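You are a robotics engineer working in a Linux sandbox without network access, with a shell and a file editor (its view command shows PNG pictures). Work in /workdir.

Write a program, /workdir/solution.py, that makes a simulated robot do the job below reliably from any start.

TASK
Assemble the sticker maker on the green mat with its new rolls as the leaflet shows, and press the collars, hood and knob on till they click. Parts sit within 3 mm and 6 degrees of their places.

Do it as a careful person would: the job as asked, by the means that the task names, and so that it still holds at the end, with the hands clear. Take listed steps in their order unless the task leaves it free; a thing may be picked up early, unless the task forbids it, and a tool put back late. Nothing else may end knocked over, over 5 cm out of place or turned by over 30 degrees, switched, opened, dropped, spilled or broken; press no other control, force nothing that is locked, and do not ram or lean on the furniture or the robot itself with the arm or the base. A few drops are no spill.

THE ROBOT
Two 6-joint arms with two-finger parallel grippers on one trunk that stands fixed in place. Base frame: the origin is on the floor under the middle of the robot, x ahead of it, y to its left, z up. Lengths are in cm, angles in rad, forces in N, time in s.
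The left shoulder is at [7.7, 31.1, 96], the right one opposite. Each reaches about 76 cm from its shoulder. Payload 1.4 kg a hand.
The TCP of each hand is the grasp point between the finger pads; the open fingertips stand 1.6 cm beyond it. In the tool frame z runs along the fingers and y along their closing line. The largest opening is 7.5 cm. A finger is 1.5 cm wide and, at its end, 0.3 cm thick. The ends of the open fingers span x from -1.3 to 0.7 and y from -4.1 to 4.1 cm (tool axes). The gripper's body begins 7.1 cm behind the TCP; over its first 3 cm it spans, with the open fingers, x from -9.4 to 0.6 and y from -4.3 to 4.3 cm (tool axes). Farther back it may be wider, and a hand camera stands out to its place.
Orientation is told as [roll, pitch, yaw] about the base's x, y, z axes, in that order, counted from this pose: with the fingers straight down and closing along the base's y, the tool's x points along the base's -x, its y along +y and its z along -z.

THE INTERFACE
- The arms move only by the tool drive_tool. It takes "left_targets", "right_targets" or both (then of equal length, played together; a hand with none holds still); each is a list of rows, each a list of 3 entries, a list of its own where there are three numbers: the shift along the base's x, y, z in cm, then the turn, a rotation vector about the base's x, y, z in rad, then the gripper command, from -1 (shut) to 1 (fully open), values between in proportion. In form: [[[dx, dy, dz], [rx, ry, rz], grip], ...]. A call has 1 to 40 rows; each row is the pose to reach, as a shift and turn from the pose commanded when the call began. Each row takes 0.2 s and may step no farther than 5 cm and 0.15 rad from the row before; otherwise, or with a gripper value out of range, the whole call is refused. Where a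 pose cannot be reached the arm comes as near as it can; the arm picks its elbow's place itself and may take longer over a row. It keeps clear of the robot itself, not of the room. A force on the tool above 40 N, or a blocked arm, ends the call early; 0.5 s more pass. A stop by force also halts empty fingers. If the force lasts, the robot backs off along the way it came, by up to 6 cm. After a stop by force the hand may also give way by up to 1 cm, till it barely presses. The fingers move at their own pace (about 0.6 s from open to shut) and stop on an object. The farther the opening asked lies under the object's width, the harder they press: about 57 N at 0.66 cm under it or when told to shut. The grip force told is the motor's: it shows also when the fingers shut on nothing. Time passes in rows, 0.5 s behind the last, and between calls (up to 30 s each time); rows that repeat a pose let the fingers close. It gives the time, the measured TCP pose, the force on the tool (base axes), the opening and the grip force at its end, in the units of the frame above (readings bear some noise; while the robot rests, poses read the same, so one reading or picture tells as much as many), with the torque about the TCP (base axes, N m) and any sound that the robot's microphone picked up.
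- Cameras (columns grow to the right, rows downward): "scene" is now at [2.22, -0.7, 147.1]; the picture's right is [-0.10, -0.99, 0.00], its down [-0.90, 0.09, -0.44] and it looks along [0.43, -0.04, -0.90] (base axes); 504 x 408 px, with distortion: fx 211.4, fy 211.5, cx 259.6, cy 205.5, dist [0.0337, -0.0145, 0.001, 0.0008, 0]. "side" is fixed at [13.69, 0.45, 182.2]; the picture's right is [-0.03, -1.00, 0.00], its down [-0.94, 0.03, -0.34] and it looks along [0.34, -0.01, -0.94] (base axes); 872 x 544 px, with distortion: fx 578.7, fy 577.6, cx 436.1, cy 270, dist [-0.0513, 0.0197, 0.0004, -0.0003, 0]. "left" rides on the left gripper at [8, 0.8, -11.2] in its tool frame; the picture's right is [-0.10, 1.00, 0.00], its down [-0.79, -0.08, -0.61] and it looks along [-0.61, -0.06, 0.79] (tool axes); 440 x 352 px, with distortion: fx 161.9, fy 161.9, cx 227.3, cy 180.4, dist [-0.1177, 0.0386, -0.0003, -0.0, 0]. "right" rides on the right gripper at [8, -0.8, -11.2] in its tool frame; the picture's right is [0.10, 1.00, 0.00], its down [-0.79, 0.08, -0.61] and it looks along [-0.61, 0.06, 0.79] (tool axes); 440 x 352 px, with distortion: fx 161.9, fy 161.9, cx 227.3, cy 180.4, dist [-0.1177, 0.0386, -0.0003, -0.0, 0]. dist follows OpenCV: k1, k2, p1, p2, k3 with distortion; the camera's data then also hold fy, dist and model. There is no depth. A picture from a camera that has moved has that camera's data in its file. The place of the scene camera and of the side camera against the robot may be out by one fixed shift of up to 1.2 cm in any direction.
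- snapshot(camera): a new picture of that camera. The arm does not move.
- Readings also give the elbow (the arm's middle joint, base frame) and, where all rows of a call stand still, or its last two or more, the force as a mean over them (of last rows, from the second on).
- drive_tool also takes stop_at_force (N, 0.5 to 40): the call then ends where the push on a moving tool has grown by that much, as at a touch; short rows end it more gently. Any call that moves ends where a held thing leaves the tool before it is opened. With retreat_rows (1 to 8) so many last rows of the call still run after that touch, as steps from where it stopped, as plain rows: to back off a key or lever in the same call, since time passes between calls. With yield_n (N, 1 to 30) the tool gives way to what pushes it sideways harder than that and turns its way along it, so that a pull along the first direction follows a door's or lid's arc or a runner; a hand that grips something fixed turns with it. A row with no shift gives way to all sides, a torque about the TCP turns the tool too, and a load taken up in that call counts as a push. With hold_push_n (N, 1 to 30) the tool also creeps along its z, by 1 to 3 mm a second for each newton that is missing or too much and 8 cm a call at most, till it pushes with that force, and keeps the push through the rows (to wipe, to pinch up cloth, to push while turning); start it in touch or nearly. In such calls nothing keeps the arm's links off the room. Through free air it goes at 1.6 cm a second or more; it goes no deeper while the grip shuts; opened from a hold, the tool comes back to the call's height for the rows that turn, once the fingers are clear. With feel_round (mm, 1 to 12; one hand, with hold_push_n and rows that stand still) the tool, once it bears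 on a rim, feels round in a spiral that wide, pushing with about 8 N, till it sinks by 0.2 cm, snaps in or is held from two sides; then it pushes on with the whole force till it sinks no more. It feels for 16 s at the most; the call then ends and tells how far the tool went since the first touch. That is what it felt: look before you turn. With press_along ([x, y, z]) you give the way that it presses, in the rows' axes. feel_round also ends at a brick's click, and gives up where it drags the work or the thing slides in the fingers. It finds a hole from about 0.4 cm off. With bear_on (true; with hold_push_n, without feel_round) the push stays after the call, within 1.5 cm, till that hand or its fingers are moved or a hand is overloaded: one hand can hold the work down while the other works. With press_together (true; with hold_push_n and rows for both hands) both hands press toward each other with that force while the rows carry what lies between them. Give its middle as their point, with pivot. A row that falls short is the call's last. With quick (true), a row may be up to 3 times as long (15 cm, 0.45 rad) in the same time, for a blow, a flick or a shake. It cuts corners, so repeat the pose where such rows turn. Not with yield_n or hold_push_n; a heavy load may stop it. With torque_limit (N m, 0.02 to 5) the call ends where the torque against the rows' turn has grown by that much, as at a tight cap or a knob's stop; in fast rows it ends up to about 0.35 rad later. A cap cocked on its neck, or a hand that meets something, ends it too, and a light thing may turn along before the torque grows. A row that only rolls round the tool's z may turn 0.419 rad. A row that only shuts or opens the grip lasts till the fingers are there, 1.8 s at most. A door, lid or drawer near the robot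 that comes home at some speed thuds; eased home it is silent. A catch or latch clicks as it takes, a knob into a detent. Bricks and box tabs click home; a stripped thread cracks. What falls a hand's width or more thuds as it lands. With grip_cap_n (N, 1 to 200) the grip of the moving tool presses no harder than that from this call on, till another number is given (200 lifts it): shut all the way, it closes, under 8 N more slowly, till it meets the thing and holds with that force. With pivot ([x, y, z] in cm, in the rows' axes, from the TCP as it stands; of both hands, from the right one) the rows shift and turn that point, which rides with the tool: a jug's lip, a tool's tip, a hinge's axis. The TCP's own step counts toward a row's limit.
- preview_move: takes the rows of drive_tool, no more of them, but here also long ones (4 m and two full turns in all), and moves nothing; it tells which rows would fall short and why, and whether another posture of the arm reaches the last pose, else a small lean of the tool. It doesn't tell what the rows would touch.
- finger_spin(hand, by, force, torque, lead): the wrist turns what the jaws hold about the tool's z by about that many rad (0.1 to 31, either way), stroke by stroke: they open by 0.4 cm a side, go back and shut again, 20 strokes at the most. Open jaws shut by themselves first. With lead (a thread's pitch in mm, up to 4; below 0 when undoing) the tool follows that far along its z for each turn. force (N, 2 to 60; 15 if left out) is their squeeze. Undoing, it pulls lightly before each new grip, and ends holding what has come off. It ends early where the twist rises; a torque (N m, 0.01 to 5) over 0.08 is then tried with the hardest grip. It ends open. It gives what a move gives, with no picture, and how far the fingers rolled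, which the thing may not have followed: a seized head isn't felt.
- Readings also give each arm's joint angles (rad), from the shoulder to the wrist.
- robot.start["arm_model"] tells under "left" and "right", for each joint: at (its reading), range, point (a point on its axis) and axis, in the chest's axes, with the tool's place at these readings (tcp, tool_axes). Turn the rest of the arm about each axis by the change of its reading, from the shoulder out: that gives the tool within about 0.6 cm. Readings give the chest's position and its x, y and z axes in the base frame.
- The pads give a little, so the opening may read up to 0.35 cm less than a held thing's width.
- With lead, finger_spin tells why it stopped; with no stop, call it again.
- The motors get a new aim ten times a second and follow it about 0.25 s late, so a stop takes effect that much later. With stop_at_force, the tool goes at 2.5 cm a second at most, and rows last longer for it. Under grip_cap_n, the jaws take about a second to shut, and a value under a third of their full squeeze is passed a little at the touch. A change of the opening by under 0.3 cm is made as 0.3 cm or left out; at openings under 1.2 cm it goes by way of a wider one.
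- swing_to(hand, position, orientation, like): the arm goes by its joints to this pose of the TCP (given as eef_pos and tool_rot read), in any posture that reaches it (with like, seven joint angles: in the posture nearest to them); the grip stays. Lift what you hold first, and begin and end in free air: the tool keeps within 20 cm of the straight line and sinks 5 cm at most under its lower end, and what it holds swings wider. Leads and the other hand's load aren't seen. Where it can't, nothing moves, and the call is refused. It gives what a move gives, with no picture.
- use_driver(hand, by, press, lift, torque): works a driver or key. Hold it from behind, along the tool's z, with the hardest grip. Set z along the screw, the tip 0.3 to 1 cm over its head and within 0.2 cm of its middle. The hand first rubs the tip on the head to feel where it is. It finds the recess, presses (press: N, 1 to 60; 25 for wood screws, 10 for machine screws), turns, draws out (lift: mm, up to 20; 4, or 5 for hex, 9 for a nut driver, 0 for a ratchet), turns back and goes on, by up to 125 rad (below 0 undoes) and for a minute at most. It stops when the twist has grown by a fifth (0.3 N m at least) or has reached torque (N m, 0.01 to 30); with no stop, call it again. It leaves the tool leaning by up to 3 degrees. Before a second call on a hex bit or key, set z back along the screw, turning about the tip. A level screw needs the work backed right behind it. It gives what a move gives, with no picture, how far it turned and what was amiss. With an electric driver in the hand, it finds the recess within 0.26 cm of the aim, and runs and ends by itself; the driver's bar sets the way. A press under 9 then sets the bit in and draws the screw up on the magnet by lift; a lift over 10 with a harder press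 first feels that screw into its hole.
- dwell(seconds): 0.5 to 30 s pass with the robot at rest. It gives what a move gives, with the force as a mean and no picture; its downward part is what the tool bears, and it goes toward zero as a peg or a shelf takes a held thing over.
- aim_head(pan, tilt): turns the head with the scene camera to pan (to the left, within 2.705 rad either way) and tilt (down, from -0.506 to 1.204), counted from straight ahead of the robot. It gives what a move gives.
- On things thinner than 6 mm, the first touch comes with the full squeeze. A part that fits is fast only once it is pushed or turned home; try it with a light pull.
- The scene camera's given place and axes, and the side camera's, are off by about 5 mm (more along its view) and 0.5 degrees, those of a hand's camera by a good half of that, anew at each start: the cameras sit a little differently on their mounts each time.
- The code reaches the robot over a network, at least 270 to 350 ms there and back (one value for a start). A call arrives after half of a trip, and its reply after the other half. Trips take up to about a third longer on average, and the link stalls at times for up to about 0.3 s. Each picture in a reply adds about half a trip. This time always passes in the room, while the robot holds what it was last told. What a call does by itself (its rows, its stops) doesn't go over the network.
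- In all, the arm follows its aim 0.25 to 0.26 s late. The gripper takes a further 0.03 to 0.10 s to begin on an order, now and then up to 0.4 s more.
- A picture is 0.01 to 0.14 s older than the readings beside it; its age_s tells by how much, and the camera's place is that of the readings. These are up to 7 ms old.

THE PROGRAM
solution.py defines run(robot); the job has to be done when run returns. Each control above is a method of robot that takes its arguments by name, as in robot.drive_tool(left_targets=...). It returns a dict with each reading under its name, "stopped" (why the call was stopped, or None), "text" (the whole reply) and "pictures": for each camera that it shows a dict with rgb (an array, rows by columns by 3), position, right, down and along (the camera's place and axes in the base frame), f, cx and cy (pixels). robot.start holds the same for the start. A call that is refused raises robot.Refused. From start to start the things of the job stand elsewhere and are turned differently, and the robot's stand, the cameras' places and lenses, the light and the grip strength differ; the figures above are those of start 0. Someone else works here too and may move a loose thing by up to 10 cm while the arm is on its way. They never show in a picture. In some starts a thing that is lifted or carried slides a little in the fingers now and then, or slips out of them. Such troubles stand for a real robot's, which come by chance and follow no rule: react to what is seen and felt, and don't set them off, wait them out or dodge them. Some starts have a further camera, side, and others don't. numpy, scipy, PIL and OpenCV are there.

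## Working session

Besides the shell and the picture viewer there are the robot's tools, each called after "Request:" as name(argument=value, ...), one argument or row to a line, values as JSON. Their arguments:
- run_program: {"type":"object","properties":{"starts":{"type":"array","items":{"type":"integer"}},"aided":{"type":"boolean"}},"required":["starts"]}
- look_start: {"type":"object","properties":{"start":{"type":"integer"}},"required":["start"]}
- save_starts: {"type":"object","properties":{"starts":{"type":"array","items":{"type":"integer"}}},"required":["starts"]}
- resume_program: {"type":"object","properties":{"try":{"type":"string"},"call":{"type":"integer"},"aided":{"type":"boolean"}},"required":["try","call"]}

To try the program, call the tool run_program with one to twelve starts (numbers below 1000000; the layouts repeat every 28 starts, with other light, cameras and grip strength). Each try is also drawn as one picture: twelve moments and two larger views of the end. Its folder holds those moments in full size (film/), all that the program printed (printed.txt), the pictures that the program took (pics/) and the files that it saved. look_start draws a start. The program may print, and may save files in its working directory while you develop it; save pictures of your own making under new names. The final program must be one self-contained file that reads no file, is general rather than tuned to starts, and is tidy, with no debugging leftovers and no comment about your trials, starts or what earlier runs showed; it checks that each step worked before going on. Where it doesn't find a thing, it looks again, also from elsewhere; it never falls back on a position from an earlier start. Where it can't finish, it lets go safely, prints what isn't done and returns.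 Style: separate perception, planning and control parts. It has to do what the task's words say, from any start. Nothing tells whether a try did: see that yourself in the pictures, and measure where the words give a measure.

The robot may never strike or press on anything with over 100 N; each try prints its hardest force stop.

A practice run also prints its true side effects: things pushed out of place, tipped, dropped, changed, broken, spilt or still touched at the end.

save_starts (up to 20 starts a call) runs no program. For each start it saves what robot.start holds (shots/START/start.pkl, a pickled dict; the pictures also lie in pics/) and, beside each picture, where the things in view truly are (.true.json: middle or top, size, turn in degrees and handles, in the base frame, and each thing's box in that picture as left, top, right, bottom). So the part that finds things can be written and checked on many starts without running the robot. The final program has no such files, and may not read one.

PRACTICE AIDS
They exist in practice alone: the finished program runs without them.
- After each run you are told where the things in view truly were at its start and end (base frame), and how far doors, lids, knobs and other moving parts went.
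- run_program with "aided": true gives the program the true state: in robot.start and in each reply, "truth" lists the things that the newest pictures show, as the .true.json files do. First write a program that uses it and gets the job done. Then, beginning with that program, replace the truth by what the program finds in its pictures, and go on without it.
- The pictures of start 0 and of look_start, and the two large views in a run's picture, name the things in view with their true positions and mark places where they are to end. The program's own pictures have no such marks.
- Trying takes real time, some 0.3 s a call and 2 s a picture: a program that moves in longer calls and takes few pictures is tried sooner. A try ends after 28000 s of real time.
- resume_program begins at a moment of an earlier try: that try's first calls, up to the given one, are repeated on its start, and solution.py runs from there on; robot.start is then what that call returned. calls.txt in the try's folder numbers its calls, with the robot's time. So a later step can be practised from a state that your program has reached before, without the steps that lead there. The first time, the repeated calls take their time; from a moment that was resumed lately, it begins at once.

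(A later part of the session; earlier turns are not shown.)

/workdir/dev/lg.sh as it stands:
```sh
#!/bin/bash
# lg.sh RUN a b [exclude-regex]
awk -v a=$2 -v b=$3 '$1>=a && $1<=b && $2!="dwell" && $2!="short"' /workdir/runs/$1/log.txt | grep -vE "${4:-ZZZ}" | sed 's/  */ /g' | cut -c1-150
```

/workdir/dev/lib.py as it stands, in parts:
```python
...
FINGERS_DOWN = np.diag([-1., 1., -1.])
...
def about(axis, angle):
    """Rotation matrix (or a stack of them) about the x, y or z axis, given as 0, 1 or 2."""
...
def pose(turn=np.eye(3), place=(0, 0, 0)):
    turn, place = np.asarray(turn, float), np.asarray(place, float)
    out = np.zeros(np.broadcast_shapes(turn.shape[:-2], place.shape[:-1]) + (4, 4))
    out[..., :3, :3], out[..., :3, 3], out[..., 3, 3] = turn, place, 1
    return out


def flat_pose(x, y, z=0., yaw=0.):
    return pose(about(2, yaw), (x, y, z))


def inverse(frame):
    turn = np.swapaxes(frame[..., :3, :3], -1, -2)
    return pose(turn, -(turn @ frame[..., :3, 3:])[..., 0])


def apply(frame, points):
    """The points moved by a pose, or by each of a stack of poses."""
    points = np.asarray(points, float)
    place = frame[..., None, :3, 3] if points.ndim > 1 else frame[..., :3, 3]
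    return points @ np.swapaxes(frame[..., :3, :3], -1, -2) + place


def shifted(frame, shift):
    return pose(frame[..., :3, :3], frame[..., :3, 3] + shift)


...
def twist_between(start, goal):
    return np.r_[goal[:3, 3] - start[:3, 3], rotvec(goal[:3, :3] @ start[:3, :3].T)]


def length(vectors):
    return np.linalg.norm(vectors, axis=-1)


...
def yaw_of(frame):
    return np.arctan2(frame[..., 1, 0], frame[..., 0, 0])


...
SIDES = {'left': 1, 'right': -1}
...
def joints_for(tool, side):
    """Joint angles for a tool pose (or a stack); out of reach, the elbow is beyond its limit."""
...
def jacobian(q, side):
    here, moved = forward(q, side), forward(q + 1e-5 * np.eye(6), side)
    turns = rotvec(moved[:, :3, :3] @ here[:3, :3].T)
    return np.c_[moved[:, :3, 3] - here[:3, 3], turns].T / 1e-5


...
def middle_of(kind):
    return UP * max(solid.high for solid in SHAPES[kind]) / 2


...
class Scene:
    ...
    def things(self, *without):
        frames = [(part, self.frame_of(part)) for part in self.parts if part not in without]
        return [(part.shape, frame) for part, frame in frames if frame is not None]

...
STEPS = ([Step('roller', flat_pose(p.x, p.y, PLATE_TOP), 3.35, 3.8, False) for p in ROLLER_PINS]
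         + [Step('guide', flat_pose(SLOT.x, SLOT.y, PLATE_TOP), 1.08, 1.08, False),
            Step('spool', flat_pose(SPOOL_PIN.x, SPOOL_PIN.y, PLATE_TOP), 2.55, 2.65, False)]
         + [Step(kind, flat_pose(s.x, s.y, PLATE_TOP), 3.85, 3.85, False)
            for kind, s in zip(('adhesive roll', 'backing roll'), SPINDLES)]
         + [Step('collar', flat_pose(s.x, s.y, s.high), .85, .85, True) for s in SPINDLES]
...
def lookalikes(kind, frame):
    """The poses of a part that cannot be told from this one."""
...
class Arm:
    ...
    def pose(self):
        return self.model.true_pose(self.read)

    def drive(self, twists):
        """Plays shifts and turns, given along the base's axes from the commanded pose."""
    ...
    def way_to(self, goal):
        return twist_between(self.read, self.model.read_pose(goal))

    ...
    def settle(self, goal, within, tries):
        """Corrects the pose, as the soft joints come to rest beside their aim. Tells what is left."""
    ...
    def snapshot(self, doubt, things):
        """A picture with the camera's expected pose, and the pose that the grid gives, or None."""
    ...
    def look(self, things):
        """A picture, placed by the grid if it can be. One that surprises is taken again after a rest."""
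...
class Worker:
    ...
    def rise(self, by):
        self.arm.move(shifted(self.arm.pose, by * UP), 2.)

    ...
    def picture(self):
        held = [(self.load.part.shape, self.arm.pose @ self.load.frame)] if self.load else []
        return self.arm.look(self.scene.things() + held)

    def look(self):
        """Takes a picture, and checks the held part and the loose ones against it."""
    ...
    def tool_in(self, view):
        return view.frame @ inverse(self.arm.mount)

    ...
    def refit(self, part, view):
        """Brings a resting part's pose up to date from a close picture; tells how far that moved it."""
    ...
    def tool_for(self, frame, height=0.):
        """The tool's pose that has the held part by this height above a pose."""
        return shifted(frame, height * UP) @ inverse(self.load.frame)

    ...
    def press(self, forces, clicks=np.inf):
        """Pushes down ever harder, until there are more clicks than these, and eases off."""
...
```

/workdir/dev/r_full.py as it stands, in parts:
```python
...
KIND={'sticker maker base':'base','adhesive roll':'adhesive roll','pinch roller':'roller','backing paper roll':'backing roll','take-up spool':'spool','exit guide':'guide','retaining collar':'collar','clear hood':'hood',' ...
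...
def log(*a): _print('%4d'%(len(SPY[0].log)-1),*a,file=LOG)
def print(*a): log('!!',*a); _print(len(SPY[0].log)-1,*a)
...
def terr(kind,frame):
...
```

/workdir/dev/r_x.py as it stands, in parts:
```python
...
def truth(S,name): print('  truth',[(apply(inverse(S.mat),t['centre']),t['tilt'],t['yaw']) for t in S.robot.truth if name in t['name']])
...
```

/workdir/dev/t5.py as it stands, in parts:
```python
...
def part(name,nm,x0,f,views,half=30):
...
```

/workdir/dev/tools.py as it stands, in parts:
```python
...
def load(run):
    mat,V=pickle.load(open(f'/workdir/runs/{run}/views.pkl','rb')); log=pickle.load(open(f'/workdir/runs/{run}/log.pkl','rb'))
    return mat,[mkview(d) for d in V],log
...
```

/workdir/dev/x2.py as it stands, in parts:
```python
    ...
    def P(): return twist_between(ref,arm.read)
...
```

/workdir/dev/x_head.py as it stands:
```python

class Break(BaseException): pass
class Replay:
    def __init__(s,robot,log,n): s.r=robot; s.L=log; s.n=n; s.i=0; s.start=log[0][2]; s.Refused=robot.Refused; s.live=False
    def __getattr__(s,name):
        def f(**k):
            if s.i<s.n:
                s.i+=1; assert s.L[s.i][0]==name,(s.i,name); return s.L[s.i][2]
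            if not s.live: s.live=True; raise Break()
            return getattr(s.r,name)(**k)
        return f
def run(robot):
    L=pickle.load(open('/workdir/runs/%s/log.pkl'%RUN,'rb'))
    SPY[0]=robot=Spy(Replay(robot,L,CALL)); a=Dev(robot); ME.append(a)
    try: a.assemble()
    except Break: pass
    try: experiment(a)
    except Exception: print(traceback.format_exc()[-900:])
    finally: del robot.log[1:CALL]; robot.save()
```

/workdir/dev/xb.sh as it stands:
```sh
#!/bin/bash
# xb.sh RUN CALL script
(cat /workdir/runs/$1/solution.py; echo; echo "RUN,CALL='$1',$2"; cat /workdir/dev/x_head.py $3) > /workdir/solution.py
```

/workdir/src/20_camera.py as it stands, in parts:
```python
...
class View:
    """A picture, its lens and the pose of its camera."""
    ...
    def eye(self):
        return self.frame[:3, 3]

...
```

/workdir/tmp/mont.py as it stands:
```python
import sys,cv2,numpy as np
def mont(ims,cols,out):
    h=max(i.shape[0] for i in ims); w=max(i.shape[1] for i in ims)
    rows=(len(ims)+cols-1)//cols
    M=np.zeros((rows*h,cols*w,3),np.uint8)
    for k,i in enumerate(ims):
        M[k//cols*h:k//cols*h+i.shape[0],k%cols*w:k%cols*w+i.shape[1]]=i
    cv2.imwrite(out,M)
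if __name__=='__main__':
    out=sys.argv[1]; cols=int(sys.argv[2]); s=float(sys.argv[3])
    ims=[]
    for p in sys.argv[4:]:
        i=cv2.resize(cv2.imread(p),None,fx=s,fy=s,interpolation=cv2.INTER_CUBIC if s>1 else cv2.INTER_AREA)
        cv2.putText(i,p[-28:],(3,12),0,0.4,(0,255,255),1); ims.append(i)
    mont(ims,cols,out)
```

```bash
cd /workdir/dev; cat > x3.py <<'E'
def experiment(w):
    arm,base=w.arm,w.scene.base; part=w.load.part
    step=min([s for s in STEPS if s.kind==part.kind],key=lambda s:length((base.frame@s.seat)[:2,3]-(arm.pose@w.load.frame)[:2,3]))
    here=arm.pose@w.load.frame; rel=inverse(base.frame)@pose(about(2,yaw_of(here)),(base.frame@step.seat)[:3,3])
    if part.kind in('guide','hood'): rel=inverse(base.frame)@min(lookalikes(part.kind,base.frame@step.seat),key=lambda f:length(twist_between(f,here)))
    Z=np.array([0,0,1.,0,0,0]); res={}
    def off(): return twist_between(base.frame@rel,arm.pose@w.load.frame)[:3]*10
    def peck(corr,up,down,per_row,amp,tail,decay):
        J=jacobian(joints_for(arm.read,arm.side),arm.side)
        n=int(down/per_row)+1; z=np.r_[up*.6,up,up,np.linspace(up,up-down,n+1)[1:],[up-down]*(tail+2)]
        rows=np.outer(z,Z)+np.outer(np.r_[0,0,np.ones(len(z)-2)],corr)
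        m=n+tail; k=np.arange(m); a=np.r_[0,0,0,amp*(1-decay*k/m)*np.sin(2*np.pi*(k+.5)/4),0,0]
        arm.drive(rows+np.outer(a,J@np.array([.5,.6,-.9,1,1,1])))
    S={'plain':(.1,0,0,1),'fast':(.3,0,0,1),'d10':(.1,.01,0,1),'d10t':(.15,.01,12,1),'d5':(.1,.005,4,.5),'d15t':(.15,.015,16,1)}
    for name,p in S.items():
        arm.settle(w.tool_for(base.frame@rel,step.clear+1.1),.15,3); w.refit(base,w.look())
        goal=w.tool_for(base.frame@rel,step.clear+.3)
        c=arm.way_to(goal); peck(c*[1,1,0,1,1,1],.6,.6-c[2],*p); log(name,'reh',off().round(1))
        c=arm.way_to(goal); peck(c,1.2,1.2,*p); log(name,'reh',off().round(1))
        c=arm.way_to(goal)*.5; H=step.clear-step.entry+1.4; deep=step.clear-step.entry+.75
        peck(c,H-deep,H,*p)
        for it in range(N):
            o=off(); ok=o[2]<10*step.entry-2.5 and length(o[:2])<4
            log(name,o.round(1),ok); res.setdefault(name,[]).append('Y' if ok else 'n')
            c=arm.way_to(w.tool_for(base.frame@rel,step.entry-.45))*max(1/(3+it),.3); c[2]*=ok
            peck(c,H,H,*p)
        w.rise(2.)
    for k,v in res.items(): print(k,''.join(v))
    w.refit(base,w.look())
N=16
E
./xb.sh 024_start0 151 x3.py
```

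```text
(no output)
```

Request:
resume_program(
  try="024_start0",
  call=151,
  aided=true,
)

```text
start 0: the program ran to its end; ended at 1010 s after 137 calls; force stops 0; side effects: sm nip1 is still touched; picture: runs/027_start0/film.png
truly, at the start (base frame, cm): sticker maker base middle [62.2, -4.1, 77.8], turned -16.0 degrees; adhesive roll middle [55.5, 19.4, 76.8], turned -180.0 degrees; pinch roller middle [39.9, -4.6, 76.8], turned -124.0 degrees; backing paper roll middle [47.7, 11.1, 76.8], turned -178.0 degrees; pinch roller middle [68.1, 18.9, 76.8], turned 40.0 degrees; take-up spool middle [47.0, 27.4, 78.2], turned -85.0 degrees; exit guide middle [44.5, -8.0, 76.9], turned -90.0 degrees; retaining collar middle [38.3, 25.3, 75.0], turned -49.0 degrees; retaining collar middle [39.5, 14.7, 75.4], turned 162.0 degrees; clear hood middle [61.0, -24.2, 78.5], turned -90.0 degrees; winding knob middle [41.4, -18.8, 75.8], turned -122.0 degrees
truly, at the end (base frame, cm): sticker maker base middle [57.0, -2.0, 77.8], turned -1.0 degrees; adhesive roll middle [55.5, 19.4, 76.8], turned -180.0 degrees; pinch roller middle [58.2, -1.0, 77.8], turned -90.0 degrees; backing paper roll middle [47.7, 11.1, 76.8], turned -178.0 degrees; pinch roller middle [58.0, -3.5, 82.4], turned 52.0 degrees; take-up spool middle [47.0, 27.4, 78.2], turned -85.0 degrees; exit guide middle [44.5, -8.0, 76.9], turned -90.0 degrees; retaining collar middle [38.2, 25.3, 75.0], turned -46.0 degrees; retaining collar middle [39.5, 14.7, 75.4], turned 162.0 degrees; clear hood middle [61.0, -24.1, 78.5], turned -90.0 degrees; winding knob middle [41.4, -18.8, 75.8], turned -122.0 degrees; green project board middle [55.0, -2.0, 74.9], turned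 -90.0 degrees; sticker maker leaflet middle [91.9, -1.5, 87.3], turned -84.0 degrees
287 plain nnnnnnnnnnnnnnnn
287 fast nnnnnnnnnnnnnnnn
287 d10 nnnnnnnnnnnnnnnn
287 d10t nnnnnnnnnnnnnnnn
287 d5 nnnnnnnnnnnnnnnn
287 d15t nnnnnnnnnnnnnnnn
```

```bash
cd /workdir/dev; ./lg.sh 027_start0 152 999 inhand | awk '{$1=""; print}' | sed 's/ False//; s/ True/*/' | paste -sd' ' | fold -w 4000
```

```text
 refit base [0.0 0.1 0.0 | 0.0 -0.0 -0.1] 0.70 n655  plain reh [ 1.3 2.1 49.1]  plain reh [ 0.3 0.5 42.6]  plain [-0.1 0.5 33.9]  plain [ 1.5 1.2 34.1]  plain [ 1. 0.9 34. ]  plain [-1.3 0.2 33.8]  plain [ 0. 0.9 33.9]  plain [-0.2 0.4 33.9]  plain [-0.1 1. 33.9]  plain [-0.2 0.4 34. ]  plain [-0.2 -0.5 34. ]  plain [-0.4 -0.5 34. ]  plain [-0.2 0.1 33.9]  plain [-0.5 -0.1 33.9]  plain [-0.2 -0.1 34. ]  plain [ 0.5 -0. 33.8]  plain [ 0.7 0.4 33.9]  plain [ 0. 0.4 33.8]  refit base [0.1 0.1 -0.0 | 0.0 0.0 0.0] 0.67 n655  fast reh [-0.1 0.9 45. ]  fast reh [-2.4 -0.4 36.4]  fast [ 1.4 1.1 34.2]  fast [-1.2 0. 34.2]  fast [ 1.4 0.4 34.4]  fast [ 0. 0.6 34.1]  fast [ 1.3 0.8 34. ]  fast [ 0.6 0.5 34.3]  fast [ 0.3 0. 34.3]  fast [ 0.4 -0.2 34.3]  fast [-0.2 -0. 34.2]  fast [-0.2 0.4 33.9]  fast [-0.9 0.2 34. ]  fast [ 0.2 -0.1 34.1]  fast [ 1.6 1.1 34.1]  fast [-0.9 -0.1 34.3]  fast [-0.2 -0.6 33.9]  fast [ 0.2 -0.4 34. ]  refit base [0.0 0.0 -0.0 | -0.0 -0.0 -0.0] 0.67 n656  d10 reh [ 0.6 0.7 45.9]  d10 reh [-0.4 1. 41. ]  d10 [-0.3 0.1 33.9]  d10 [-0.2 0.8 33.9]  d10 [ 1.1 0.5 34.1]  d10 [ 0.2 -0.1 33.9]  d10 [-0.5 0. 34. ]  d10 [ 0.3 -0.4 33.9]  d10 [-0.5 0.2 34. ]  d10 [ 0.3 -0.4 34. ]  d10 [ 0.2 -0. 34. ]  d10 [ 0.3 0.2 34.1]  d10 [ 0.5 0.5 34.3]  d10 [-0.6 0.7 33.8]  d10 [-0.7 0.1 33.7]  d10 [ 1.5 0.5 34.2]  d10 [ 0.2 0.2 34. ]  d10 [-1.2 0.1 34. ]  refit base [-0.2 0.0 -0.0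 | -0.0 0.0 0.0] 0.66 n657 OFFGRID  d10t reh [-1.3 1.1 38.5]  d10t reh [ 1.1 0.8 43.6]  d10t [ 0.6 1.3 33.9]  d10t [ 0.8 0.7 34.1]  d10t [ 0.1 0.1 34. ]  d10t [-0.2 0.5 34.3]  d10t [ 0.1 -0.5 34.1]  d10t [-0.1 -0.7 34. ]  d10t [ 0.1 0.9 34. ]  d10t [ 0.2 -0.3 34.1]  d10t [ 0.4 0.8 34.1]  d10t [-0.4 0.7 34. ]  d10t [ 0.1 -0.3 34. ]  d10t [ 0.4 -0.8 34. ]  d10t [-0.4 -0.4 34.1]  d10t [ 0.5 0.5 33.9]  d10t [ 0.3 -0.4 33.9]  d10t [ 0.6 0.7 34.1]  refit base [0.3 -0.1 0.0 | 0.0 -0.0 0.2] 0.68 n663  d5 reh [-0.3 0.3 38.1]  d5 reh [-0.8 0.7 43.6]  d5 [ 0.8 1.6 34.5]  d5 [ 0.4 0.6 34.4]  d5 [ 0.2 0.8 34. ]  d5 [ 0.1 -0. 34.6]  d5 [ 0.3 0.1 34.5]  d5 [-0.8 0.2 34.5]  d5 [ 1.2 0.4 34.5]  d5 [ 0.1 0.2 34.3]  d5 [-0.1 0.3 34.2]  d5 [-0.8 -0.2 34.4]  d5 [-0.2 0.6 34.3]  d5 [ 0.1 0.3 34.4]  d5 [ 0.5 -0.2 34.5]  d5 [-0. -0.6 34.4]  d5 [ 0.4 0.1 34.4]  d5 [ 0.3 0.2 34.3]  refit base [0.2 0.3 0.0 | -0.0 -0.0 -0.1] 0.69 n657  d15t reh [-0.7 2.6 36.9]  d15t reh [ 1.4 1.2 43.2]  d15t [ 0.5 1.4 34.9]  d15t [ 1.8 0.3 34.5]  d15t [-0. -0.1 34.3]  d15t [ 0.9 -0.2 34.6]  d15t [-0.1 -0.3 34.3]  d15t [ 0.1 0.3 34.3]  d15t [ 0.2 0.9 34.3]  d15t [ 0.1 -0.5 34.3]  d15t [ 0.2 0.5 34.2]  d15t [ 0.2 0.6 34.3]  d15t [ 0.2 0.4 34.2]  d15t [-0.7 -0.3 34.2]  d15t [-0.6 -0.3 34.1]  d15t [ 0.5 -0.1 34.3]  d15t [-0.1 -0.1 34.3]  d15t [ 0.1 0.1 34.3]  !! plain nnnnnnnnnnnnnnnn  !! fast nnnnnnnnnnnnnnnn  !! d10 nnnnnnnnnnnnnnnn  !! d10t nnnnnnnnnnnnnnnn  !! d5 nnnnnnnnnnnnnnnn  !! d15t nnnnnnnnnnnnnnnn  refit base [0.1 0.1 -0.0 | -0.0 0.0 -0.1] 0.69 n652
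```

```bash
cd /workdir/dev; ./lg.sh 024_start0 150 260 inhand | awk '{printf "%s; ", $0} /seated/{exit}' | sed 's/ | [^]]*\]/]/g'; echo; grep -E "True$" ../runs/025_start0/log.txt | head -20; grep inhand ../runs/027_start0/log.txt | tail -8
```

```text
 151 refit base [-0.2 -0.3 -0.0] 0.68 n653 ;  153 hover [-2.1 -0.3 38.9];  154 touch [2.8 1.5 38.5];  159 hover [1.3 0.7 44.4];  160 touch [0.5 0.6 34.0];  161 press 0 [0.1, -0.3, 5.9];  162 pushed [0.3 1.6 33.7];  168 hover [-1.0 -0.8 40.9];  169 touch [2.5 0.3 34.3];  175 refit base [-0.1 -0.1 0.0] 0.68 n658 ;  177 hover [-0.9 0.5 37.6];  178 touch [0.6 0.3 34.0];  179 press 0 [-0.6, -1.2, 2.7];  180 pushed [1.0 0.4 34.8];  185 hover [1.1 0.6 40.3];  186 touch [1.1 1.0 33.7];  187 press 0 [1.1, -0.5, 5.5];  188 pushed [0.7 1.1 34.0];  192 hover [0.2 0.6 44.8];  193 touch [-1.7 0.0 33.8];  194 press 0 [0.4, -0.3, 5.6];  195 pushed [-1.6 0.4 33.6];  200 refit base [0.2 0.2 -0.0] 0.69 n649 ;  202 hover [0.4 1.2 43.8];  203 touch [1.3 0.4 34.1];  204 press 0 [-0.5, 0.6, 4.2];  205 pushed [1.6 0.6 34.7];  211 hover [1.0 2.0 45.6];  212 touch [1.9 2.7 34.1];  216 hover [0.6 0.1 44.6];  217 touch [3.2 0.4 35.7];  224 refit base [0.3 -1.0 -0.0] 0.66 n663 OFFGRID;  226 hover [1.6 1.8 39.9];  227 touch [1.1 1.9 33.8];  228 press 0 [-3.4, -0.5, 4.4];  229 pushed [1.7 1.8 34.0];  234 hover [-0.8 -0.6 40.2];  235 touch [1.2 1.2 34.0];  239 hover [-0.7 -0.6 42.9];  240 touch [2.7 0.8 35.8];  243 refit base [-0.4 0.9 0.0] 0.68 n657 ;  245 hover [-0.7 0.8 37.6];  246 touch [1.3 1.7 34.4];  247 press 0 [0.2, -0.3, 3.9];  248 pushed [1.9 2.0 35.0];  252 hover [0.1 0.1 44.5];  253 touch [0.7 0.6 34.3];  257 hover [1.6 0.2 44.0];  258 touch [1.7 1.2 33.8];  259 press 0 [-2.7, -1.3, 5.2];  260 pushed [1.5 1.5 33.5]; 
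 213 rose10 [ 1.3  1.6 36.4] [-1.   0.3 22.2] False True
 301 rose10 [ 0.9  1.  34.3] [-2.6  1.4 22.9] False True
 348 rose10 [-1.8  0.8 32.1] [-2.  -0.8 23. ] False True
 378 rose7 [-1.6 -0.5 28.4] [-1.6 -0.5 28.4] True True
 405 rose7d [ 0.2 -0.1 33.9] [-0.4 -0.9 19.4] False True
 418 rose7 [-0.8 -0.2 32.9] [-1.7 -0.2 27. ] False True
 440 spi7 [-1.6  1.2 33. ] [-0.6  0.7 25.2] False True
 447 rose7d [-1.2  1.9 35.4] [-0.8  0.5 27.1] False True
 455 rose4 [-0.   0.  33.2] [ 0.2  0.5 24.9] False True
 467 rose10 [ 1.4  1.6 34.6] [-1.4  0.8 20.2] False True
 485 rose7d [-0.  -0.2 33.6] [-1.2 -1.5 12.9] False True
 583 rose7 [ 2.1 -0.6 36.1] [ 3.2  0.5 24.9] False True
 151    inhand  w1.88 T(-0.4 -0.0 0.2 t1/0) 
 154    inhand  w1.88 T(-0.3 -0.9 -0.1 t0/0) 
 175    inhand  w1.88 T(-0.7 -0.4 -0.0 t0/0) 
 196    inhand  w1.88 T(-0.5 -0.5 0.3 t1/0) 
 219    inhand  w1.86 T(0.3 -0.9 0.1 t1/0) OFFGRID
 243    inhand  w1.86 T(-0.0 -0.2 0.6 t1/0) 
 267    inhand  w1.86 T(-0.2 -0.3 -0.1 t1/0) 
 288    inhand  w1.86 T(-0.2 -0.7 0.0 t1/1) 
```

```bash
cd /workdir/dev; cat > x4.py <<'E'
def experiment(w):
    arm,base=w.arm,w.scene.base; part=w.load.part
    step=min([s for s in STEPS if s.kind==part.kind],key=lambda s:length((base.frame@s.seat)[:2,3]-(arm.pose@w.load.frame)[:2,3]))
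    here=arm.pose@w.load.frame; rel=inverse(base.frame)@pose(about(2,yaw_of(here)),(base.frame@step.seat)[:3,3])
    if part.kind in('guide','hood'): rel=inverse(base.frame)@min(lookalikes(part.kind,base.frame@step.seat),key=lambda f:length(twist_between(f,here)))
    Z=np.array([0,0,1.,0,0,0]); res={}; rng=np.random.default_rng(1)
    def off(): return twist_between(base.frame@rel,arm.pose@w.load.frame)[:3]*10
    def true():
        r=w.robot.snapshot(camera=arm.name); T=r['truth']; terr('base',base.frame)
        p=min([t for t in T if KIND.get(t['name'])==part.kind],key=lambda t:-t['centre'][2])
        b=[t for t in T if KIND.get(t['name'])=='base'][0]
        B=flat_pose(*b['centre'],np.radians(b['yaw'])); s=apply(B,step.seat[:3,3]*[1,1,0]); s[2]=MAT[0][2,3]+step.seat[2,3]
        return ((np.array(p['centre'])-s-middle_of(part.kind))*10).round(1),p['tilt']
    def peck(corr,up,down,per_row):
        n=int(down/per_row)+1; z=np.r_[up*.6,up,up,np.linspace(up,up-down,n+1)[1:],[up-down]*2]
        arm.drive(np.outer(z,Z)+np.outer(np.r_[0,0,np.ones(len(z)-2)],corr))
    H=step.clear-step.entry+1.4; deep=step.clear-step.entry+.75
    log(SPY[0].truth[:1])
    for rnd in range(N):
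        arm.settle(w.tool_for(base.frame@rel,step.clear+1.1),.15,3); w.refit(base,w.look()); log('free',off().round(1),*true())
        c=arm.way_to(w.tool_for(base.frame@rel,step.clear+.3)); peck(c*[1,1,0,1,1,1],.6,.6-c[2],.15)
        c=arm.way_to(w.tool_for(base.frame@rel,step.clear+.3))*.7; peck(c,H-deep,H,.15)
        for it in range(6):
            o=off(); t=true(); ok=o[2]<10*step.entry-2.5
            if not ok: w.press([F[it%3]])
            o2=off(); t2=true()
            log('P',o.round(1),*t,'F%d'%F[it%3],o2.round(1),*t2)
            c=arm.way_to(w.tool_for(shifted(base.frame@rel,np.r_[rng.normal(0,.05,2),0]),step.entry-.45))*.6; c[2]*=o2[2]<10*step.entry-2.5
            peck(c,H+max(c[2],0),H+max(c[2],0),.15)
        w.rise(2.)
N=6; F=[3,7,12]
E
./xb.sh 024_start0 151 x4.py
```

```text
(no output)
```

Request:
resume_program(
  try="024_start0",
  call=151,
  aided=true,
)

```text
start 0: the program ran to its end; ended at 393 s after 42 calls; force stops 0; side effects: sm nip1 is still touched; picture: runs/028_start0/film.png
truly, at the start (base frame, cm): sticker maker base middle [62.2, -4.1, 77.8], turned -16.0 degrees; adhesive roll middle [55.5, 19.4, 76.8], turned -180.0 degrees; pinch roller middle [39.9, -4.6, 76.8], turned -124.0 degrees; backing paper roll middle [47.7, 11.1, 76.8], turned -178.0 degrees; pinch roller middle [68.1, 18.9, 76.8], turned 40.0 degrees; take-up spool middle [47.0, 27.4, 78.2], turned -85.0 degrees; exit guide middle [44.5, -8.0, 76.9], turned -90.0 degrees; retaining collar middle [38.3, 25.3, 75.0], turned -49.0 degrees; retaining collar middle [39.5, 14.7, 75.4], turned 162.0 degrees; clear hood middle [61.0, -24.2, 78.5], turned -90.0 degrees; winding knob middle [41.4, -18.8, 75.8], turned -122.0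 degrees
truly, at the end (base frame, cm): sticker maker base middle [56.4, -2.7, 77.8], turned -2.0 degrees; adhesive roll middle [55.5, 19.4, 76.8], turned -180.0 degrees; pinch roller middle [57.6, -1.7, 77.8], turned -90.0 degrees; backing paper roll middle [47.7, 11.1, 76.8], turned -178.0 degrees; pinch roller middle [58.1, -3.4, 82.8], turned 57.0 degrees; take-up spool middle [47.0, 27.4, 78.2], turned -85.0 degrees; exit guide middle [44.5, -8.0, 76.9], turned -90.0 degrees; retaining collar middle [38.3, 25.3, 75.0], turned -49.0 degrees; retaining collar middle [39.5, 14.7, 75.4], turned 162.0 degrees; clear hood middle [61.0, -24.2, 78.5], turned -90.0 degrees; winding knob middle [41.4, -18.8, 75.8], turned -122.0 degrees; green project board middle [55.0, -2.0, 74.9], turned -90.0 degrees; sticker maker leaflet middle [91.9, -1.5, 87.3], turned -84.0 degrees
193 Traceback (most recent call last):
  File "solution.py", line 2168, in run
    try: experiment(a)
         ~~~~~~~~~~^^^
  File "solution.py", line 2190, in experiment
    arm.settle(w.tool_for(base.frame@rel,step.clear+1.1),.15,3); w.refit(base,w.look()); log('free',off().round(1),*true())
                                                                 ~~~~~~~^^^^^^^^^^^^^^^
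  File "solution.py", line 1761, in refit
    raise Mishap('the %s is not where it was' % part.kind)
<run_path>.Mishap: the base is not where it was
```

```bash
cd /workdir/dev; ./lg.sh 028_start0 152 999 "inhand|press|refit" | cut -c5-
```

```text
 free [-0.6 -1.9 46.9] [-1.6 -2.1 47. ] 0
 P [ 1. 1.7 34.2] [ 0.4 -1.1 34. ] 1 F3 [-0.7 2. 24.5] [-0.6 -0.1 24. ] 0
 P [ 0.5 1.6 33.4] [ 0.4 -0.1 33. ] 1 F7 [-1.3 -0.6 21.2] [ 0.4 0.9 20. ] 1
 P [ 0.4 -0.1 35.4] [ 2.4 0.9 35. ] 0 F12 [-6.1 -5.1 19.5] [ 0.6 1.1 18. ] 1
 P [ 5.4 2.6 42.4] [10.4 5.9 42. ] 2 F3 [ 3. 2.3 39.5] [ 8.4 5.9 39. ] 2
 P [ 2.3 2. 42.1] [ 7.4 5.9 42. ] 2 F7 [ 1.6 1. 40.1] [ 7.4 4.9 40. ] 2
 P [ 1.9 1.4 42.4] [ 7.4 4.9 42. ] 2 F12 [ 4.3 1. 42.8] [ 8.4 4.9 39. ] 1
 !! Traceback (most recent call last):
```

```bash
cd /workdir/dev; cat > x5.py <<'E'
def experiment(w):
    arm,base=w.arm,w.scene.base
    w.rise(1.); out=[]
    q0=joints_for(arm.read,arm.side); J=jacobian(q0,arm.side); B=inverse(arm.model.from_base)
    v=w.picture(); T0=B@w.tool_in(v); R0=arm.read
    def rec(tag):
        v,fit=arm.snapshot(.3,w.scene.things()+[(w.load.part.shape,arm.pose@w.load.frame)])
        if not fit: log(tag,'off'); return
        r=twist_between(R0,arm.read); t=twist_between(T0,B@fit.frame@inverse(arm.mount))
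        log(tag,'read',(r[:3]*10).round(1),'err',((t-r)[:3]*10).round(1),((t-r)[3:]*1e3).round(0),'dq',(np.linalg.solve(J,r)*1e3).round(0),'qerr',(np.linalg.solve(J,t-r)*1e3).round(0))
    for ax in (1,0,2):
        for d in [1,1,1,-1,-1,-1,-1,-1,-1,1,1,1]:
            tw=np.zeros(6); tw[ax]=.2*d*(2 if ax==2 else 1); arm.drive([tw/2,tw,tw,tw]); rec('xyz'[ax]+'%+d'%d)
E
./xb.sh 024_start0 151 x5.py
```

```text
(no output)
```

Request:
resume_program(
  try="024_start0",
  call=151,
  aided=true,
)

```text
start 0: the program ran to its end; ended at 320 s after 1 calls; force stops 0; side effects: sm nip1 is still touched; picture: runs/029_start0/film.png
truly, at the start (base frame, cm): sticker maker base middle [62.2, -4.1, 77.8], turned -16.0 degrees; adhesive roll middle [55.5, 19.4, 76.8], turned -180.0 degrees; pinch roller middle [39.9, -4.6, 76.8], turned -124.0 degrees; backing paper roll middle [47.7, 11.1, 76.8], turned -178.0 degrees; pinch roller middle [68.1, 18.9, 76.8], turned 40.0 degrees; take-up spool middle [47.0, 27.4, 78.2], turned -85.0 degrees; exit guide middle [44.5, -8.0, 76.9], turned -90.0 degrees; retaining collar middle [38.3, 25.3, 75.0], turned -49.0 degrees; retaining collar middle [39.5, 14.7, 75.4], turned 162.0 degrees; clear hood middle [61.0, -24.2, 78.5], turned -90.0 degrees; winding knob middle [41.4, -18.8, 75.8], turned -122.0 degrees
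truly, at the end (base frame, cm): sticker maker base middle [57.0, -2.0, 77.8], turned -2.0 degrees; adhesive roll middle [55.5, 19.4, 76.8], turned -180.0 degrees; pinch roller middle [58.2, -1.0, 77.8], turned -90.0 degrees; backing paper roll middle [47.7, 11.1, 76.8], turned -178.0 degrees; pinch roller middle [58.0, -3.4, 83.0], turned 58.0 degrees; take-up spool middle [47.0, 27.4, 78.2], turned -85.0 degrees; exit guide middle [44.5, -8.0, 76.9], turned -90.0 degrees; retaining collar middle [38.3, 25.3, 75.0], turned -49.0 degrees; retaining collar middle [39.5, 14.7, 75.4], turned 162.0 degrees; clear hood middle [61.0, -24.2, 78.5], turned -90.0 degrees; winding knob middle [41.4, -18.8, 75.8], turned -122.0 degrees; green project board middle [55.0, -2.0, 74.9], turned -90.0 degrees; sticker maker leaflet middle [91.9, -1.5, 87.3], turned -84.0 degrees
152 Traceback (most recent call last):
  File "solution.py", line 2168, in run
    try: experiment(a)
         ~~~~~~~~~~^^^
  File "solution.py", line 2175, in experiment
    v=w.picture(); T0=B@w.tool_in(v); R0=arm.read
      ^^^^^^^^^
AttributeError: 'Dev' object has no attribute 'picture'
```

```bash
cd /workdir/dev; ls ../runs | tail -2; ./lg.sh 029_start0 152 999 "inhand|press|refit" | cut -c5-
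```

```text
028_start0
029_start0
 !! Traceback (most recent call last):
```

```bash
cd /workdir/dev; grep -n -A12 "def snapshot" ../runs/024_start0/solution.py | head -16; grep -n -B1 -A6 "self.arm.look(" ../runs/024_start0/solution.py | head -20; sed -i 's/v=w.picture()/v=w.look()/; s/arm.snapshot(.3,w.scene.things()+\[(w.load.part.shape,arm.pose@w.load.frame)\])/arm.snapshot(.3,[])/' x5.py; ./xb.sh 024_start0 151 x5.py
```

```text
1566:    def snapshot(self, doubt):
1567-        """A picture with the camera's expected pose, and the pose that the grid gives, or None."""
1568-        view = View(self.robot.snapshot(camera=self.name)['pictures'][self.name])
1569-        self.read = view.told @ inverse(self.told_mount)
1570-        view.block_hand(self.mount, self.width)
1571-        view.block_trunk()
1572-        view.frame = self.pose @ self.mount
1573-        fit, lead = register_on_grid(view, doubt) or (None, 0)
1574-        sure = lead > 4 and length(twist_between(view.frame, fit.frame)[3:]) < .03 + .1 * doubt
1575-        return view, fit if sure else None
1576-
1577-    def look(self):
1578-        """A picture, placed by the grid if it can be. One that surprises is taken again after a rest."""
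1672-        """Takes a picture, and checks the held part and the loose ones against it."""
1673:        view = self.arm.look()
1674-        if self.load:
1675-            self.check_load(view)
1676-            opaque = [solid for solid in self.load.part.shape if solid is not HOOD_SHELL]
1677-            view.blocked |= silhouette(view, [(opaque, self.tool_in(view) @ self.load.frame)])
1678-        if view.on_grid:
1679-            self.scene.add(view)
```

Request:
resume_program(
  try="024_start0",
  call=151,
  aided=true,
)

```text
start 0: the program ran to its end; ended at 323 s after 5 calls; force stops 0; side effects: sm nip1 is still touched; picture: runs/030_start0/film.png
truly, at the start (base frame, cm): sticker maker base middle [62.2, -4.1, 77.8], turned -16.0 degrees; adhesive roll middle [55.5, 19.4, 76.8], turned -180.0 degrees; pinch roller middle [39.9, -4.6, 76.8], turned -124.0 degrees; backing paper roll middle [47.7, 11.1, 76.8], turned -178.0 degrees; pinch roller middle [68.1, 18.9, 76.8], turned 40.0 degrees; take-up spool middle [47.0, 27.4, 78.2], turned -85.0 degrees; exit guide middle [44.5, -8.0, 76.9], turned -90.0 degrees; retaining collar middle [38.3, 25.3, 75.0], turned -49.0 degrees; retaining collar middle [39.5, 14.7, 75.4], turned 162.0 degrees; clear hood middle [61.0, -24.2, 78.5], turned -90.0 degrees; winding knob middle [41.4, -18.8, 75.8], turned -122.0 degrees
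truly, at the end (base frame, cm): sticker maker base middle [57.0, -2.0, 77.8], turned -2.0 degrees; adhesive roll middle [55.5, 19.4, 76.8], turned -180.0 degrees; pinch roller middle [58.2, -1.0, 77.8], turned -90.0 degrees; backing paper roll middle [47.7, 11.1, 76.8], turned -178.0 degrees; pinch roller middle [58.2, -3.3, 83.5], turned 58.0 degrees; take-up spool middle [47.0, 27.4, 78.2], turned -85.0 degrees; exit guide middle [44.5, -8.0, 76.9], turned -90.0 degrees; retaining collar middle [38.3, 25.3, 75.0], turned -49.0 degrees; retaining collar middle [39.5, 14.7, 75.4], turned 162.0 degrees; clear hood middle [61.0, -24.2, 78.5], turned -90.0 degrees; winding knob middle [41.4, -18.8, 75.8], turned -122.0 degrees; green project board middle [55.0, -2.0, 74.9], turned -90.0 degrees; sticker maker leaflet middle [91.9, -1.5, 87.3], turned -84.0 degrees
156 Traceback (most recent call last):
  File "solution.py", line 2168, in run
    try: experiment(a)
         ~~~~~~~~~~^^^
  File "solution.py", line 2183, in experiment
    tw=np.zeros(6); tw[ax]=.2*d*(2 if ax==2 else 1); arm.drive([tw/2,tw,tw,tw]); rec('xyz'[ax]+'%+d'%d)
                                                                                 ~~~^^^^^^^^^^^^^^^^^^^
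  File "solution.py", line 2177, in rec
    v,fit=arm.snapshot(.3,[])
          ~~~~~~~~~~~~^^^^^^^
TypeError: Arm.snapshot() takes 2 positional arguments but 3 were given
```

```bash
cd /workdir/dev; ./lg.sh 030_start0 152 999 "inhand|press|refit" | cut -c5-
```

```text
 !! Traceback (most recent call last):
```

```bash
cd /workdir/dev; sed -i 's/arm.snapshot(.3,\[\])/arm.snapshot(.3)/' x5.py; ./xb.sh 024_start0 151 x5.py
```

```text
(no output)
```

Request:
resume_program(
  try="024_start0",
  call=151,
  aided=true,
)

```text
start 0: the program ran to its end; ended at 400 s after 76 calls; force stops 0; side effects: sm nip1 is still touched; picture: runs/031_start0/film.png
truly, at the start (base frame, cm): sticker maker base middle [62.2, -4.1, 77.8], turned -16.0 degrees; adhesive roll middle [55.5, 19.4, 76.8], turned -180.0 degrees; pinch roller middle [39.9, -4.6, 76.8], turned -124.0 degrees; backing paper roll middle [47.7, 11.1, 76.8], turned -178.0 degrees; pinch roller middle [68.1, 18.9, 76.8], turned 40.0 degrees; take-up spool middle [47.0, 27.4, 78.2], turned -85.0 degrees; exit guide middle [44.5, -8.0, 76.9], turned -90.0 degrees; retaining collar middle [38.3, 25.3, 75.0], turned -49.0 degrees; retaining collar middle [39.5, 14.7, 75.4], turned 162.0 degrees; clear hood middle [61.0, -24.2, 78.5], turned -90.0 degrees; winding knob middle [41.4, -18.8, 75.8], turned -122.0 degrees
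truly, at the end (base frame, cm): sticker maker base middle [57.0, -2.0, 77.8], turned -2.0 degrees; adhesive roll middle [55.5, 19.4, 76.8], turned -180.0 degrees; pinch roller middle [58.2, -1.0, 77.8], turned -90.0 degrees; backing paper roll middle [47.7, 11.1, 76.8], turned -178.0 degrees; pinch roller middle [58.2, -3.5, 83.4], turned 57.0 degrees; take-up spool middle [47.0, 27.4, 78.2], turned -85.0 degrees; exit guide middle [44.5, -8.0, 76.9], turned -90.0 degrees; retaining collar middle [38.3, 25.3, 75.0], turned -49.0 degrees; retaining collar middle [39.5, 14.7, 75.4], turned 162.0 degrees; clear hood middle [61.0, -24.2, 78.5], turned -90.0 degrees; winding knob middle [41.4, -18.8, 75.8], turned -122.0 degrees; green project board middle [55.0, -2.0, 74.9], turned -90.0 degrees; sticker maker leaflet middle [91.9, -1.5, 87.3], turned -84.0 degrees
```

```bash
cd /workdir/dev; ./lg.sh 031_start0 152 999 "inhand|press|refit" | cut -c5-
```

```text
 y+1 off
 y+1 off
 y+1 off
 y-1 off
 y-1 off
 y-1 off
 y-1 read [-1.9 -1.3 -2.5] err [-0.8 1.3 0. ] [-0. 0. 2.] dq [ -0. -11. 29. -14. 2. 1.] qerr [ 3. -0. 1. 0. 0. 0.]
 y-1 read [-1.7 -4.5 -2.5] err [-0.6 1.3 -0.1] [-0. 1. 1.] dq [ -6. -19. 44. -18. 1. -4.] qerr [ 3. 1. -1. 1. 0. 1.]
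 y-1 read [-1.7 -6.2 -2.3] err [-0.5 1.4 -0.1] [-0. 1. 1.] dq [ -8. -23. 51. -19. 1. -8.] qerr [ 3. 2. -3. 1. 0. 1.]
 y+1 read [-2.1 -5.3 -2.3] err [-0.1 0.4 -0. ] [ 0. 0. -0.] dq [ -7. -23. 50. -19. 1. -7.] qerr [ 1. -0. 0. -1. -0. 1.]
 y+1 read [-0.3 -3.3 1.2] err [ 0.2 -0.7 0.2] [ 1. -1. -1.] dq [ -5. -21. 37. -18. 1. -7.] qerr [-2. -3. 6. -4. -1. -0.]
 y+1 off
 x+1 off
 x+1 off
 x+1 off
 x-1 read [ 2.4 -2.3 -3.5] err [-0.1 -0.4 -0.1] [ 1. 1. -1.] dq [ -5. 24. -36. 21. 1. -5.] qerr [-1. -2. 5. -3. -1. 1.]
 x-1 read [ 1.3 -2.4 -2.5] err [ 0. -0.7 -0.1] [-0. 0. -2.] dq [ -4. 13. -18. 12. 1. -5.] qerr [-1. -2. 5. -3. 0. 1.]
 x-1 read [-1. -2.2 -3. ] err [ 0.5 -1.4 -0.2] [-0. 1. -2.] dq [-3. -5. 20. -8. 1. -4.] qerr [-3. -0. 2. -0. -0. -0.]
 x-1 read [-2.6 -2.3 -1.6] err [ 0.5 -1.4 -0.1] [-1. 0. -3.] dq [ -2. -20. 43. -18. 1. -3.] qerr [-2. -1. 1. -0. 0. 0.]
 x-1 read [-4. -2. -1.8] err [ 0.6 -1.6 -0. ] [-0. 0. -3.] dq [ -0. -31. 66. -31. 1. -1.] qerr [-3. -0. 1. 0. 0. -0.]
 x-1 read [-6.1 -2.6 -1.9] err [ 0.7 -1.4 -0.3] [-0. 0. -3.] dq [ -0. -48. 98. -46. 1. -1.] qerr [-3. 0. 0. -1. 0. 0.]
 x+1 read [-4.6 -2.2 0.1] err [ 0.5 -1.4 0.2] [ 1. -0. -2.] dq [ -0. -47. 91. -46. 1. -1.] qerr [-3. -2. 4. -2. -2. -1.]
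 x+1 off
 x+1 off
 z+1 off
 z+1 off
 z+1 off
 z-1 off
 z-1 off
 z-1 off
 z-1 off
 z-1 read [-0.7 -0.7 -4.5] err [ 0.4 -1.1 0.2] [ 0. -0. -2.] dq [ -0. -18. 53. -41. 1. -1.] qerr [-2. -2. 3. -1. -0. -0.]
 z-1 read [-0.4 -1. -7.6] err [ 0.4 -0.5 0.3] [ 0. -0. -1.] dq [ -1. -19. 69. -56. 1. -1.] qerr [-1. 0. -1. 1. 0. 0.]
 z+1 read [ 0.4 -1. -5.6] err [ 0.1 -0.3 -0.1] [-0. -0. -1.] dq [ -2. -17. 57. -49. 1. -1.] qerr [-0. -1. 3. -2. 1. 1.]
 z+1 off
 z+1 off
```

```bash
cd /workdir/dev; cat > t54.py <<'E'
from tools import *
# does a play observer explain the change of joint errors between consecutive looks?
BS=[.001,.002,.003,.004,.006]
for run in sorted(glob.glob('/workdir/runs/024_*')):
    mat,V=pickle.load(open(run+'/views.pkl','rb')); log=pickle.load(open(run+'/log.pkl','rb'))
    for a,s in SIDES.items():
        link=None; P={}
        for c,(n,k,r) in enumerate(log):
            if n!='snapshot' and a+'_eef_pos' in r:
                q=joints_for(pose(Rotation.from_euler('xyz',r[a+'_tool_rot']).as_matrix()@FINGERS_DOWN,r[a+'_eef_pos']),s)
                b=np.array(BS)[:,None]
                link=np.tile(q,(len(BS),1)) if link is None else np.clip(link,q-b,q+b)
            P[c]=(link-q)/b
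        v0=View(log[0][2]['pictures'][a]); r=log[0][2]
        tm=inverse(pose(Rotation.from_euler('xyz',r[a+'_tool_rot']).as_matrix()@FINGERS_DOWN,r[a+'_eef_pos']))@v0.told
        W=[v for v in V if v['arm']==a and v['on_grid']]; X=[];Y=[]
        for u,v in zip(W[:-1],W[1:]):
            ru,rv=(x['told']@inverse(tm) for x in (u,v)); d=twist_between(ru,rv)
            if length(d[:3])>5 or length(d[3:])>.1 or v['call']-u['call']>8 or (u['load'] is None)!=(v['load'] is None): continue
            t=twist_between(*(mat@x['frame']@inverse(v['mount']) for x in (u,v)))
            J=jacobian(joints_for(rv,s),s); e=t-d; Wt=np.r_[1,1,1,20,20,20]
            Y.append(np.linalg.solve((J*Wt[:,None]).T@(J*Wt[:,None])+25*np.eye(6),(J*Wt[:,None]).T@(e*Wt))); X.append(P[v['call']]-P[u['call']])
        if len(Y)<12: continue
        X,Y=np.array(X),np.array(Y)*1e3; out=''
        for j in (0,3,4,5):
            best=min(((Y[:,j]-X[:,i,j]*(k:=X[:,i,j]@Y[:,j]/(X[:,i,j]@X[:,i,j]+1e-9))).std(),BS[i],k) for i in range(len(BS)))
            out+=' | j%d sd %.1f->%.1f b%.0f k%.1f'%(j,Y[:,j].std(),best[0],best[1]*1e3,best[2])
        print(run[-7:],a[0],len(Y),out)
E
python t54.py
```

```text
_start0 l 23  | j0 sd 1.6->0.9 b2 k2.4 | j3 sd 4.9->4.8 b1 k-0.9 | j4 sd 1.3->1.2 b4 k0.7 | j5 sd 2.2->2.2 b1 k0.1
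_start0 r 34  | j0 sd 1.7->1.3 b6 k4.3 | j3 sd 2.4->2.3 b4 k0.6 | j4 sd 3.5->3.4 b6 k-0.9 | j5 sd 1.0->1.0 b3 k0.0
start10 l 16  | j0 sd 1.8->1.0 b3 k2.2 | j3 sd 1.1->1.1 b3 k-0.3 | j4 sd 1.1->1.0 b1 k0.4 | j5 sd 0.3->0.3 b4 k0.2
start10 r 32  | j0 sd 1.7->1.1 b2 k2.0 | j3 sd 0.9->0.9 b1 k0.0 | j4 sd 0.9->0.8 b6 k0.8 | j5 sd 0.7->0.7 b1 k0.2
start12 l 23  | j0 sd 1.0->0.6 b1 k0.9 | j3 sd 1.2->1.1 b6 k-0.3 | j4 sd 0.5->0.4 b1 k0.3 | j5 sd 0.5->0.4 b1 k0.2
start12 r 19  | j0 sd 1.2->0.7 b2 k1.3 | j3 sd 0.9->0.9 b3 k0.2 | j4 sd 1.1->1.0 b2 k0.5 | j5 sd 0.6->0.6 b1 k0.2
start13 l 24  | j0 sd 1.8->1.0 b1 k1.3 | j3 sd 0.8->0.7 b6 k-0.5 | j4 sd 0.8->0.8 b1 k0.2 | j5 sd 0.7->0.6 b4 k0.3
start13 r 28  | j0 sd 2.0->1.4 b2 k1.9 | j3 sd 2.9->2.8 b1 k0.6 | j4 sd 1.8->1.7 b1 k0.6 | j5 sd 1.4->1.3 b6 k1.0
start14 l 12  | j0 sd 1.0->0.7 b2 k1.3 | j3 sd 0.9->0.7 b6 k0.6 | j4 sd 0.7->0.4 b2 k0.8 | j5 sd 0.5->0.4 b3 k0.2
start14 r 27  | j0 sd 2.0->0.9 b2 k2.0 | j3 sd 1.2->1.2 b1 k-0.3 | j4 sd 1.2->0.7 b6 k1.7 | j5 sd 0.8->0.7 b6 k0.5
start15 l 44  | j0 sd 1.4->1.1 b2 k1.7 | j3 sd 1.6->1.6 b1 k-0.2 | j4 sd 1.1->0.9 b2 k0.6 | j5 sd 0.8->0.8 b2 k0.1
_start3 l 74  | j0 sd 1.3->0.9 b2 k1.4 | j3 sd 1.9->1.9 b6 k0.3 | j4 sd 1.1->1.0 b4 k0.9 | j5 sd 0.6->0.6 b1 k0.2
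_start6 l 43  | j0 sd 1.0->0.7 b2 k1.8 | j3 sd 1.0->1.0 b1 k0.3 | j4 sd 0.8->0.7 b6 k0.5 | j5 sd 0.8->0.8 b1 k0.3
```

```bash
cd /workdir/dev; cat > x6.py <<'E'
def experiment(w):
    arm,base=w.arm,w.scene.base; part=w.load.part
    step=min([s for s in STEPS if s.kind==part.kind],key=lambda s:length((base.frame@s.seat)[:2,3]-(arm.pose@w.load.frame)[:2,3]))
    here=arm.pose@w.load.frame; rel=inverse(base.frame)@pose(about(2,yaw_of(here)),(base.frame@step.seat)[:3,3])
    if part.kind in('guide','hood'): rel=inverse(base.frame)@min(lookalikes(part.kind,base.frame@step.seat),key=lambda f:length(twist_between(f,here)))
    Z=np.array([0,0,1.,0,0,0]); res={}; rng=np.random.default_rng(1)
    def off(): return twist_between(base.frame@rel,arm.pose@w.load.frame)[:3]*10
    def peck(height,gain,amp,tail):
        J=jacobian(joints_for(arm.read,arm.side),arm.side); z0=off()[2]/10
        corr=arm.way_to(w.tool_for(base.frame@rel,height))*gain; corr[2]=0
        top=step.clear+1.1
        n=int((top-height)/.15)+1; z=np.r_[(top+z0)/2,[top]*6,np.linspace(top,height,n+1)[1:],[height]*(tail+2)]-z0-state['lead']
        aside=np.r_[0,0,1,1,.7,.4,.15,np.zeros(len(z)-7)]*.014
        rows=np.outer(z,Z)+np.outer(np.r_[0,0,np.ones(len(z)-2)],corr)+np.outer(aside,J[:,0])
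        m=n+tail; k=np.arange(m); a=np.r_[[0]*7,amp*(1-k/m)*np.sin(2*np.pi*(k+.5)/4),0,0]
        arm.drive(rows+np.outer(a,J@np.array([0,.6,-.9,1,1,1])))
        state['lead']=min(height-off()[2]/10,0)*.7*(height<step.entry)
    state={'lead':0}
    S={'plain':(0,0),'d10':(.01,0),'d10t':(.01,8)}
    for rnd in range(N):
      for name,p in S.items():
        arm.settle(w.tool_for(base.frame@rel,step.clear+1.1),.25,2); state['lead']=0
        peck(step.clear+.5,.7,*p); w.refit(base,v:=w.look()); txt='%s %s%s'%(name,off().round(1),'' if v.on_grid else 'OFF'); r='n'
        for it in range(4):
            peck(step.entry-.45,.7 if it==0 else .5,*p); o=off(); txt+=' %s'%o.round(1)
            if o[2]<10*step.entry-2.5: r=str(it+1); break
            if length(o[:2])<2:
                w.press([4]); o=off(); txt+='p%s'%o.round(1)
                if o[2]<10*step.entry-2.5: r='abcd'[it]; break
        log(txt,r); res.setdefault(name,[]).append(r)
        w.rise(step.clear+1.-o[2]/10-state['lead'])
    for k,v in res.items(): print(k,''.join(v))
N=10
E
./xb.sh 024_start0 151 x6.py
```

```text
(no output)
```

Request:
resume_program(
  try="024_start0",
  call=151,
  aided=true,
)

```text
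start 0: the program ran to its end; ended at 1397 s after 357 calls; force stops 0; side effects: sm nip1 is still touched; picture: runs/032_start0/film.png
truly, at the start (base frame, cm): sticker maker base middle [62.2, -4.1, 77.8], turned -16.0 degrees; adhesive roll middle [55.5, 19.4, 76.8], turned -180.0 degrees; pinch roller middle [39.9, -4.6, 76.8], turned -124.0 degrees; backing paper roll middle [47.7, 11.1, 76.8], turned -178.0 degrees; pinch roller middle [68.1, 18.9, 76.8], turned 40.0 degrees; take-up spool middle [47.0, 27.4, 78.2], turned -85.0 degrees; exit guide middle [44.5, -8.0, 76.9], turned -90.0 degrees; retaining collar middle [38.3, 25.3, 75.0], turned -49.0 degrees; retaining collar middle [39.5, 14.7, 75.4], turned 162.0 degrees; clear hood middle [61.0, -24.2, 78.5], turned -90.0 degrees; winding knob middle [41.4, -18.8, 75.8], turned -122.0 degrees
truly, at the end (base frame, cm): sticker maker base middle [57.0, -2.1, 77.8], turned -2.0 degrees; adhesive roll middle [55.5, 19.5, 76.8], turned -180.0 degrees; pinch roller middle [58.2, -1.2, 77.8], turned -90.0 degrees; backing paper roll middle [47.7, 11.2, 76.8], turned -178.0 degrees; pinch roller middle [58.0, -3.6, 82.2], turned 47.0 degrees; take-up spool middle [47.0, 27.5, 78.2], turned -85.0 degrees; exit guide middle [44.6, -7.9, 76.9], turned -90.0 degrees; retaining collar middle [38.2, 25.4, 75.0], turned -43.0 degrees; retaining collar middle [39.5, 14.7, 75.4], turned 162.0 degrees; clear hood middle [61.1, -24.1, 78.5], turned -90.0 degrees; winding knob middle [41.5, -18.8, 75.8], turned -122.0 degrees; green project board middle [55.1, -1.9, 74.9], turned -90.0 degrees; sticker maker leaflet middle [91.9, -1.5, 87.3], turned -84.0 degrees
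508 plain nannnnn1an
508 d10 nnnbncnann
508 d10t nncnnnnnnn
```

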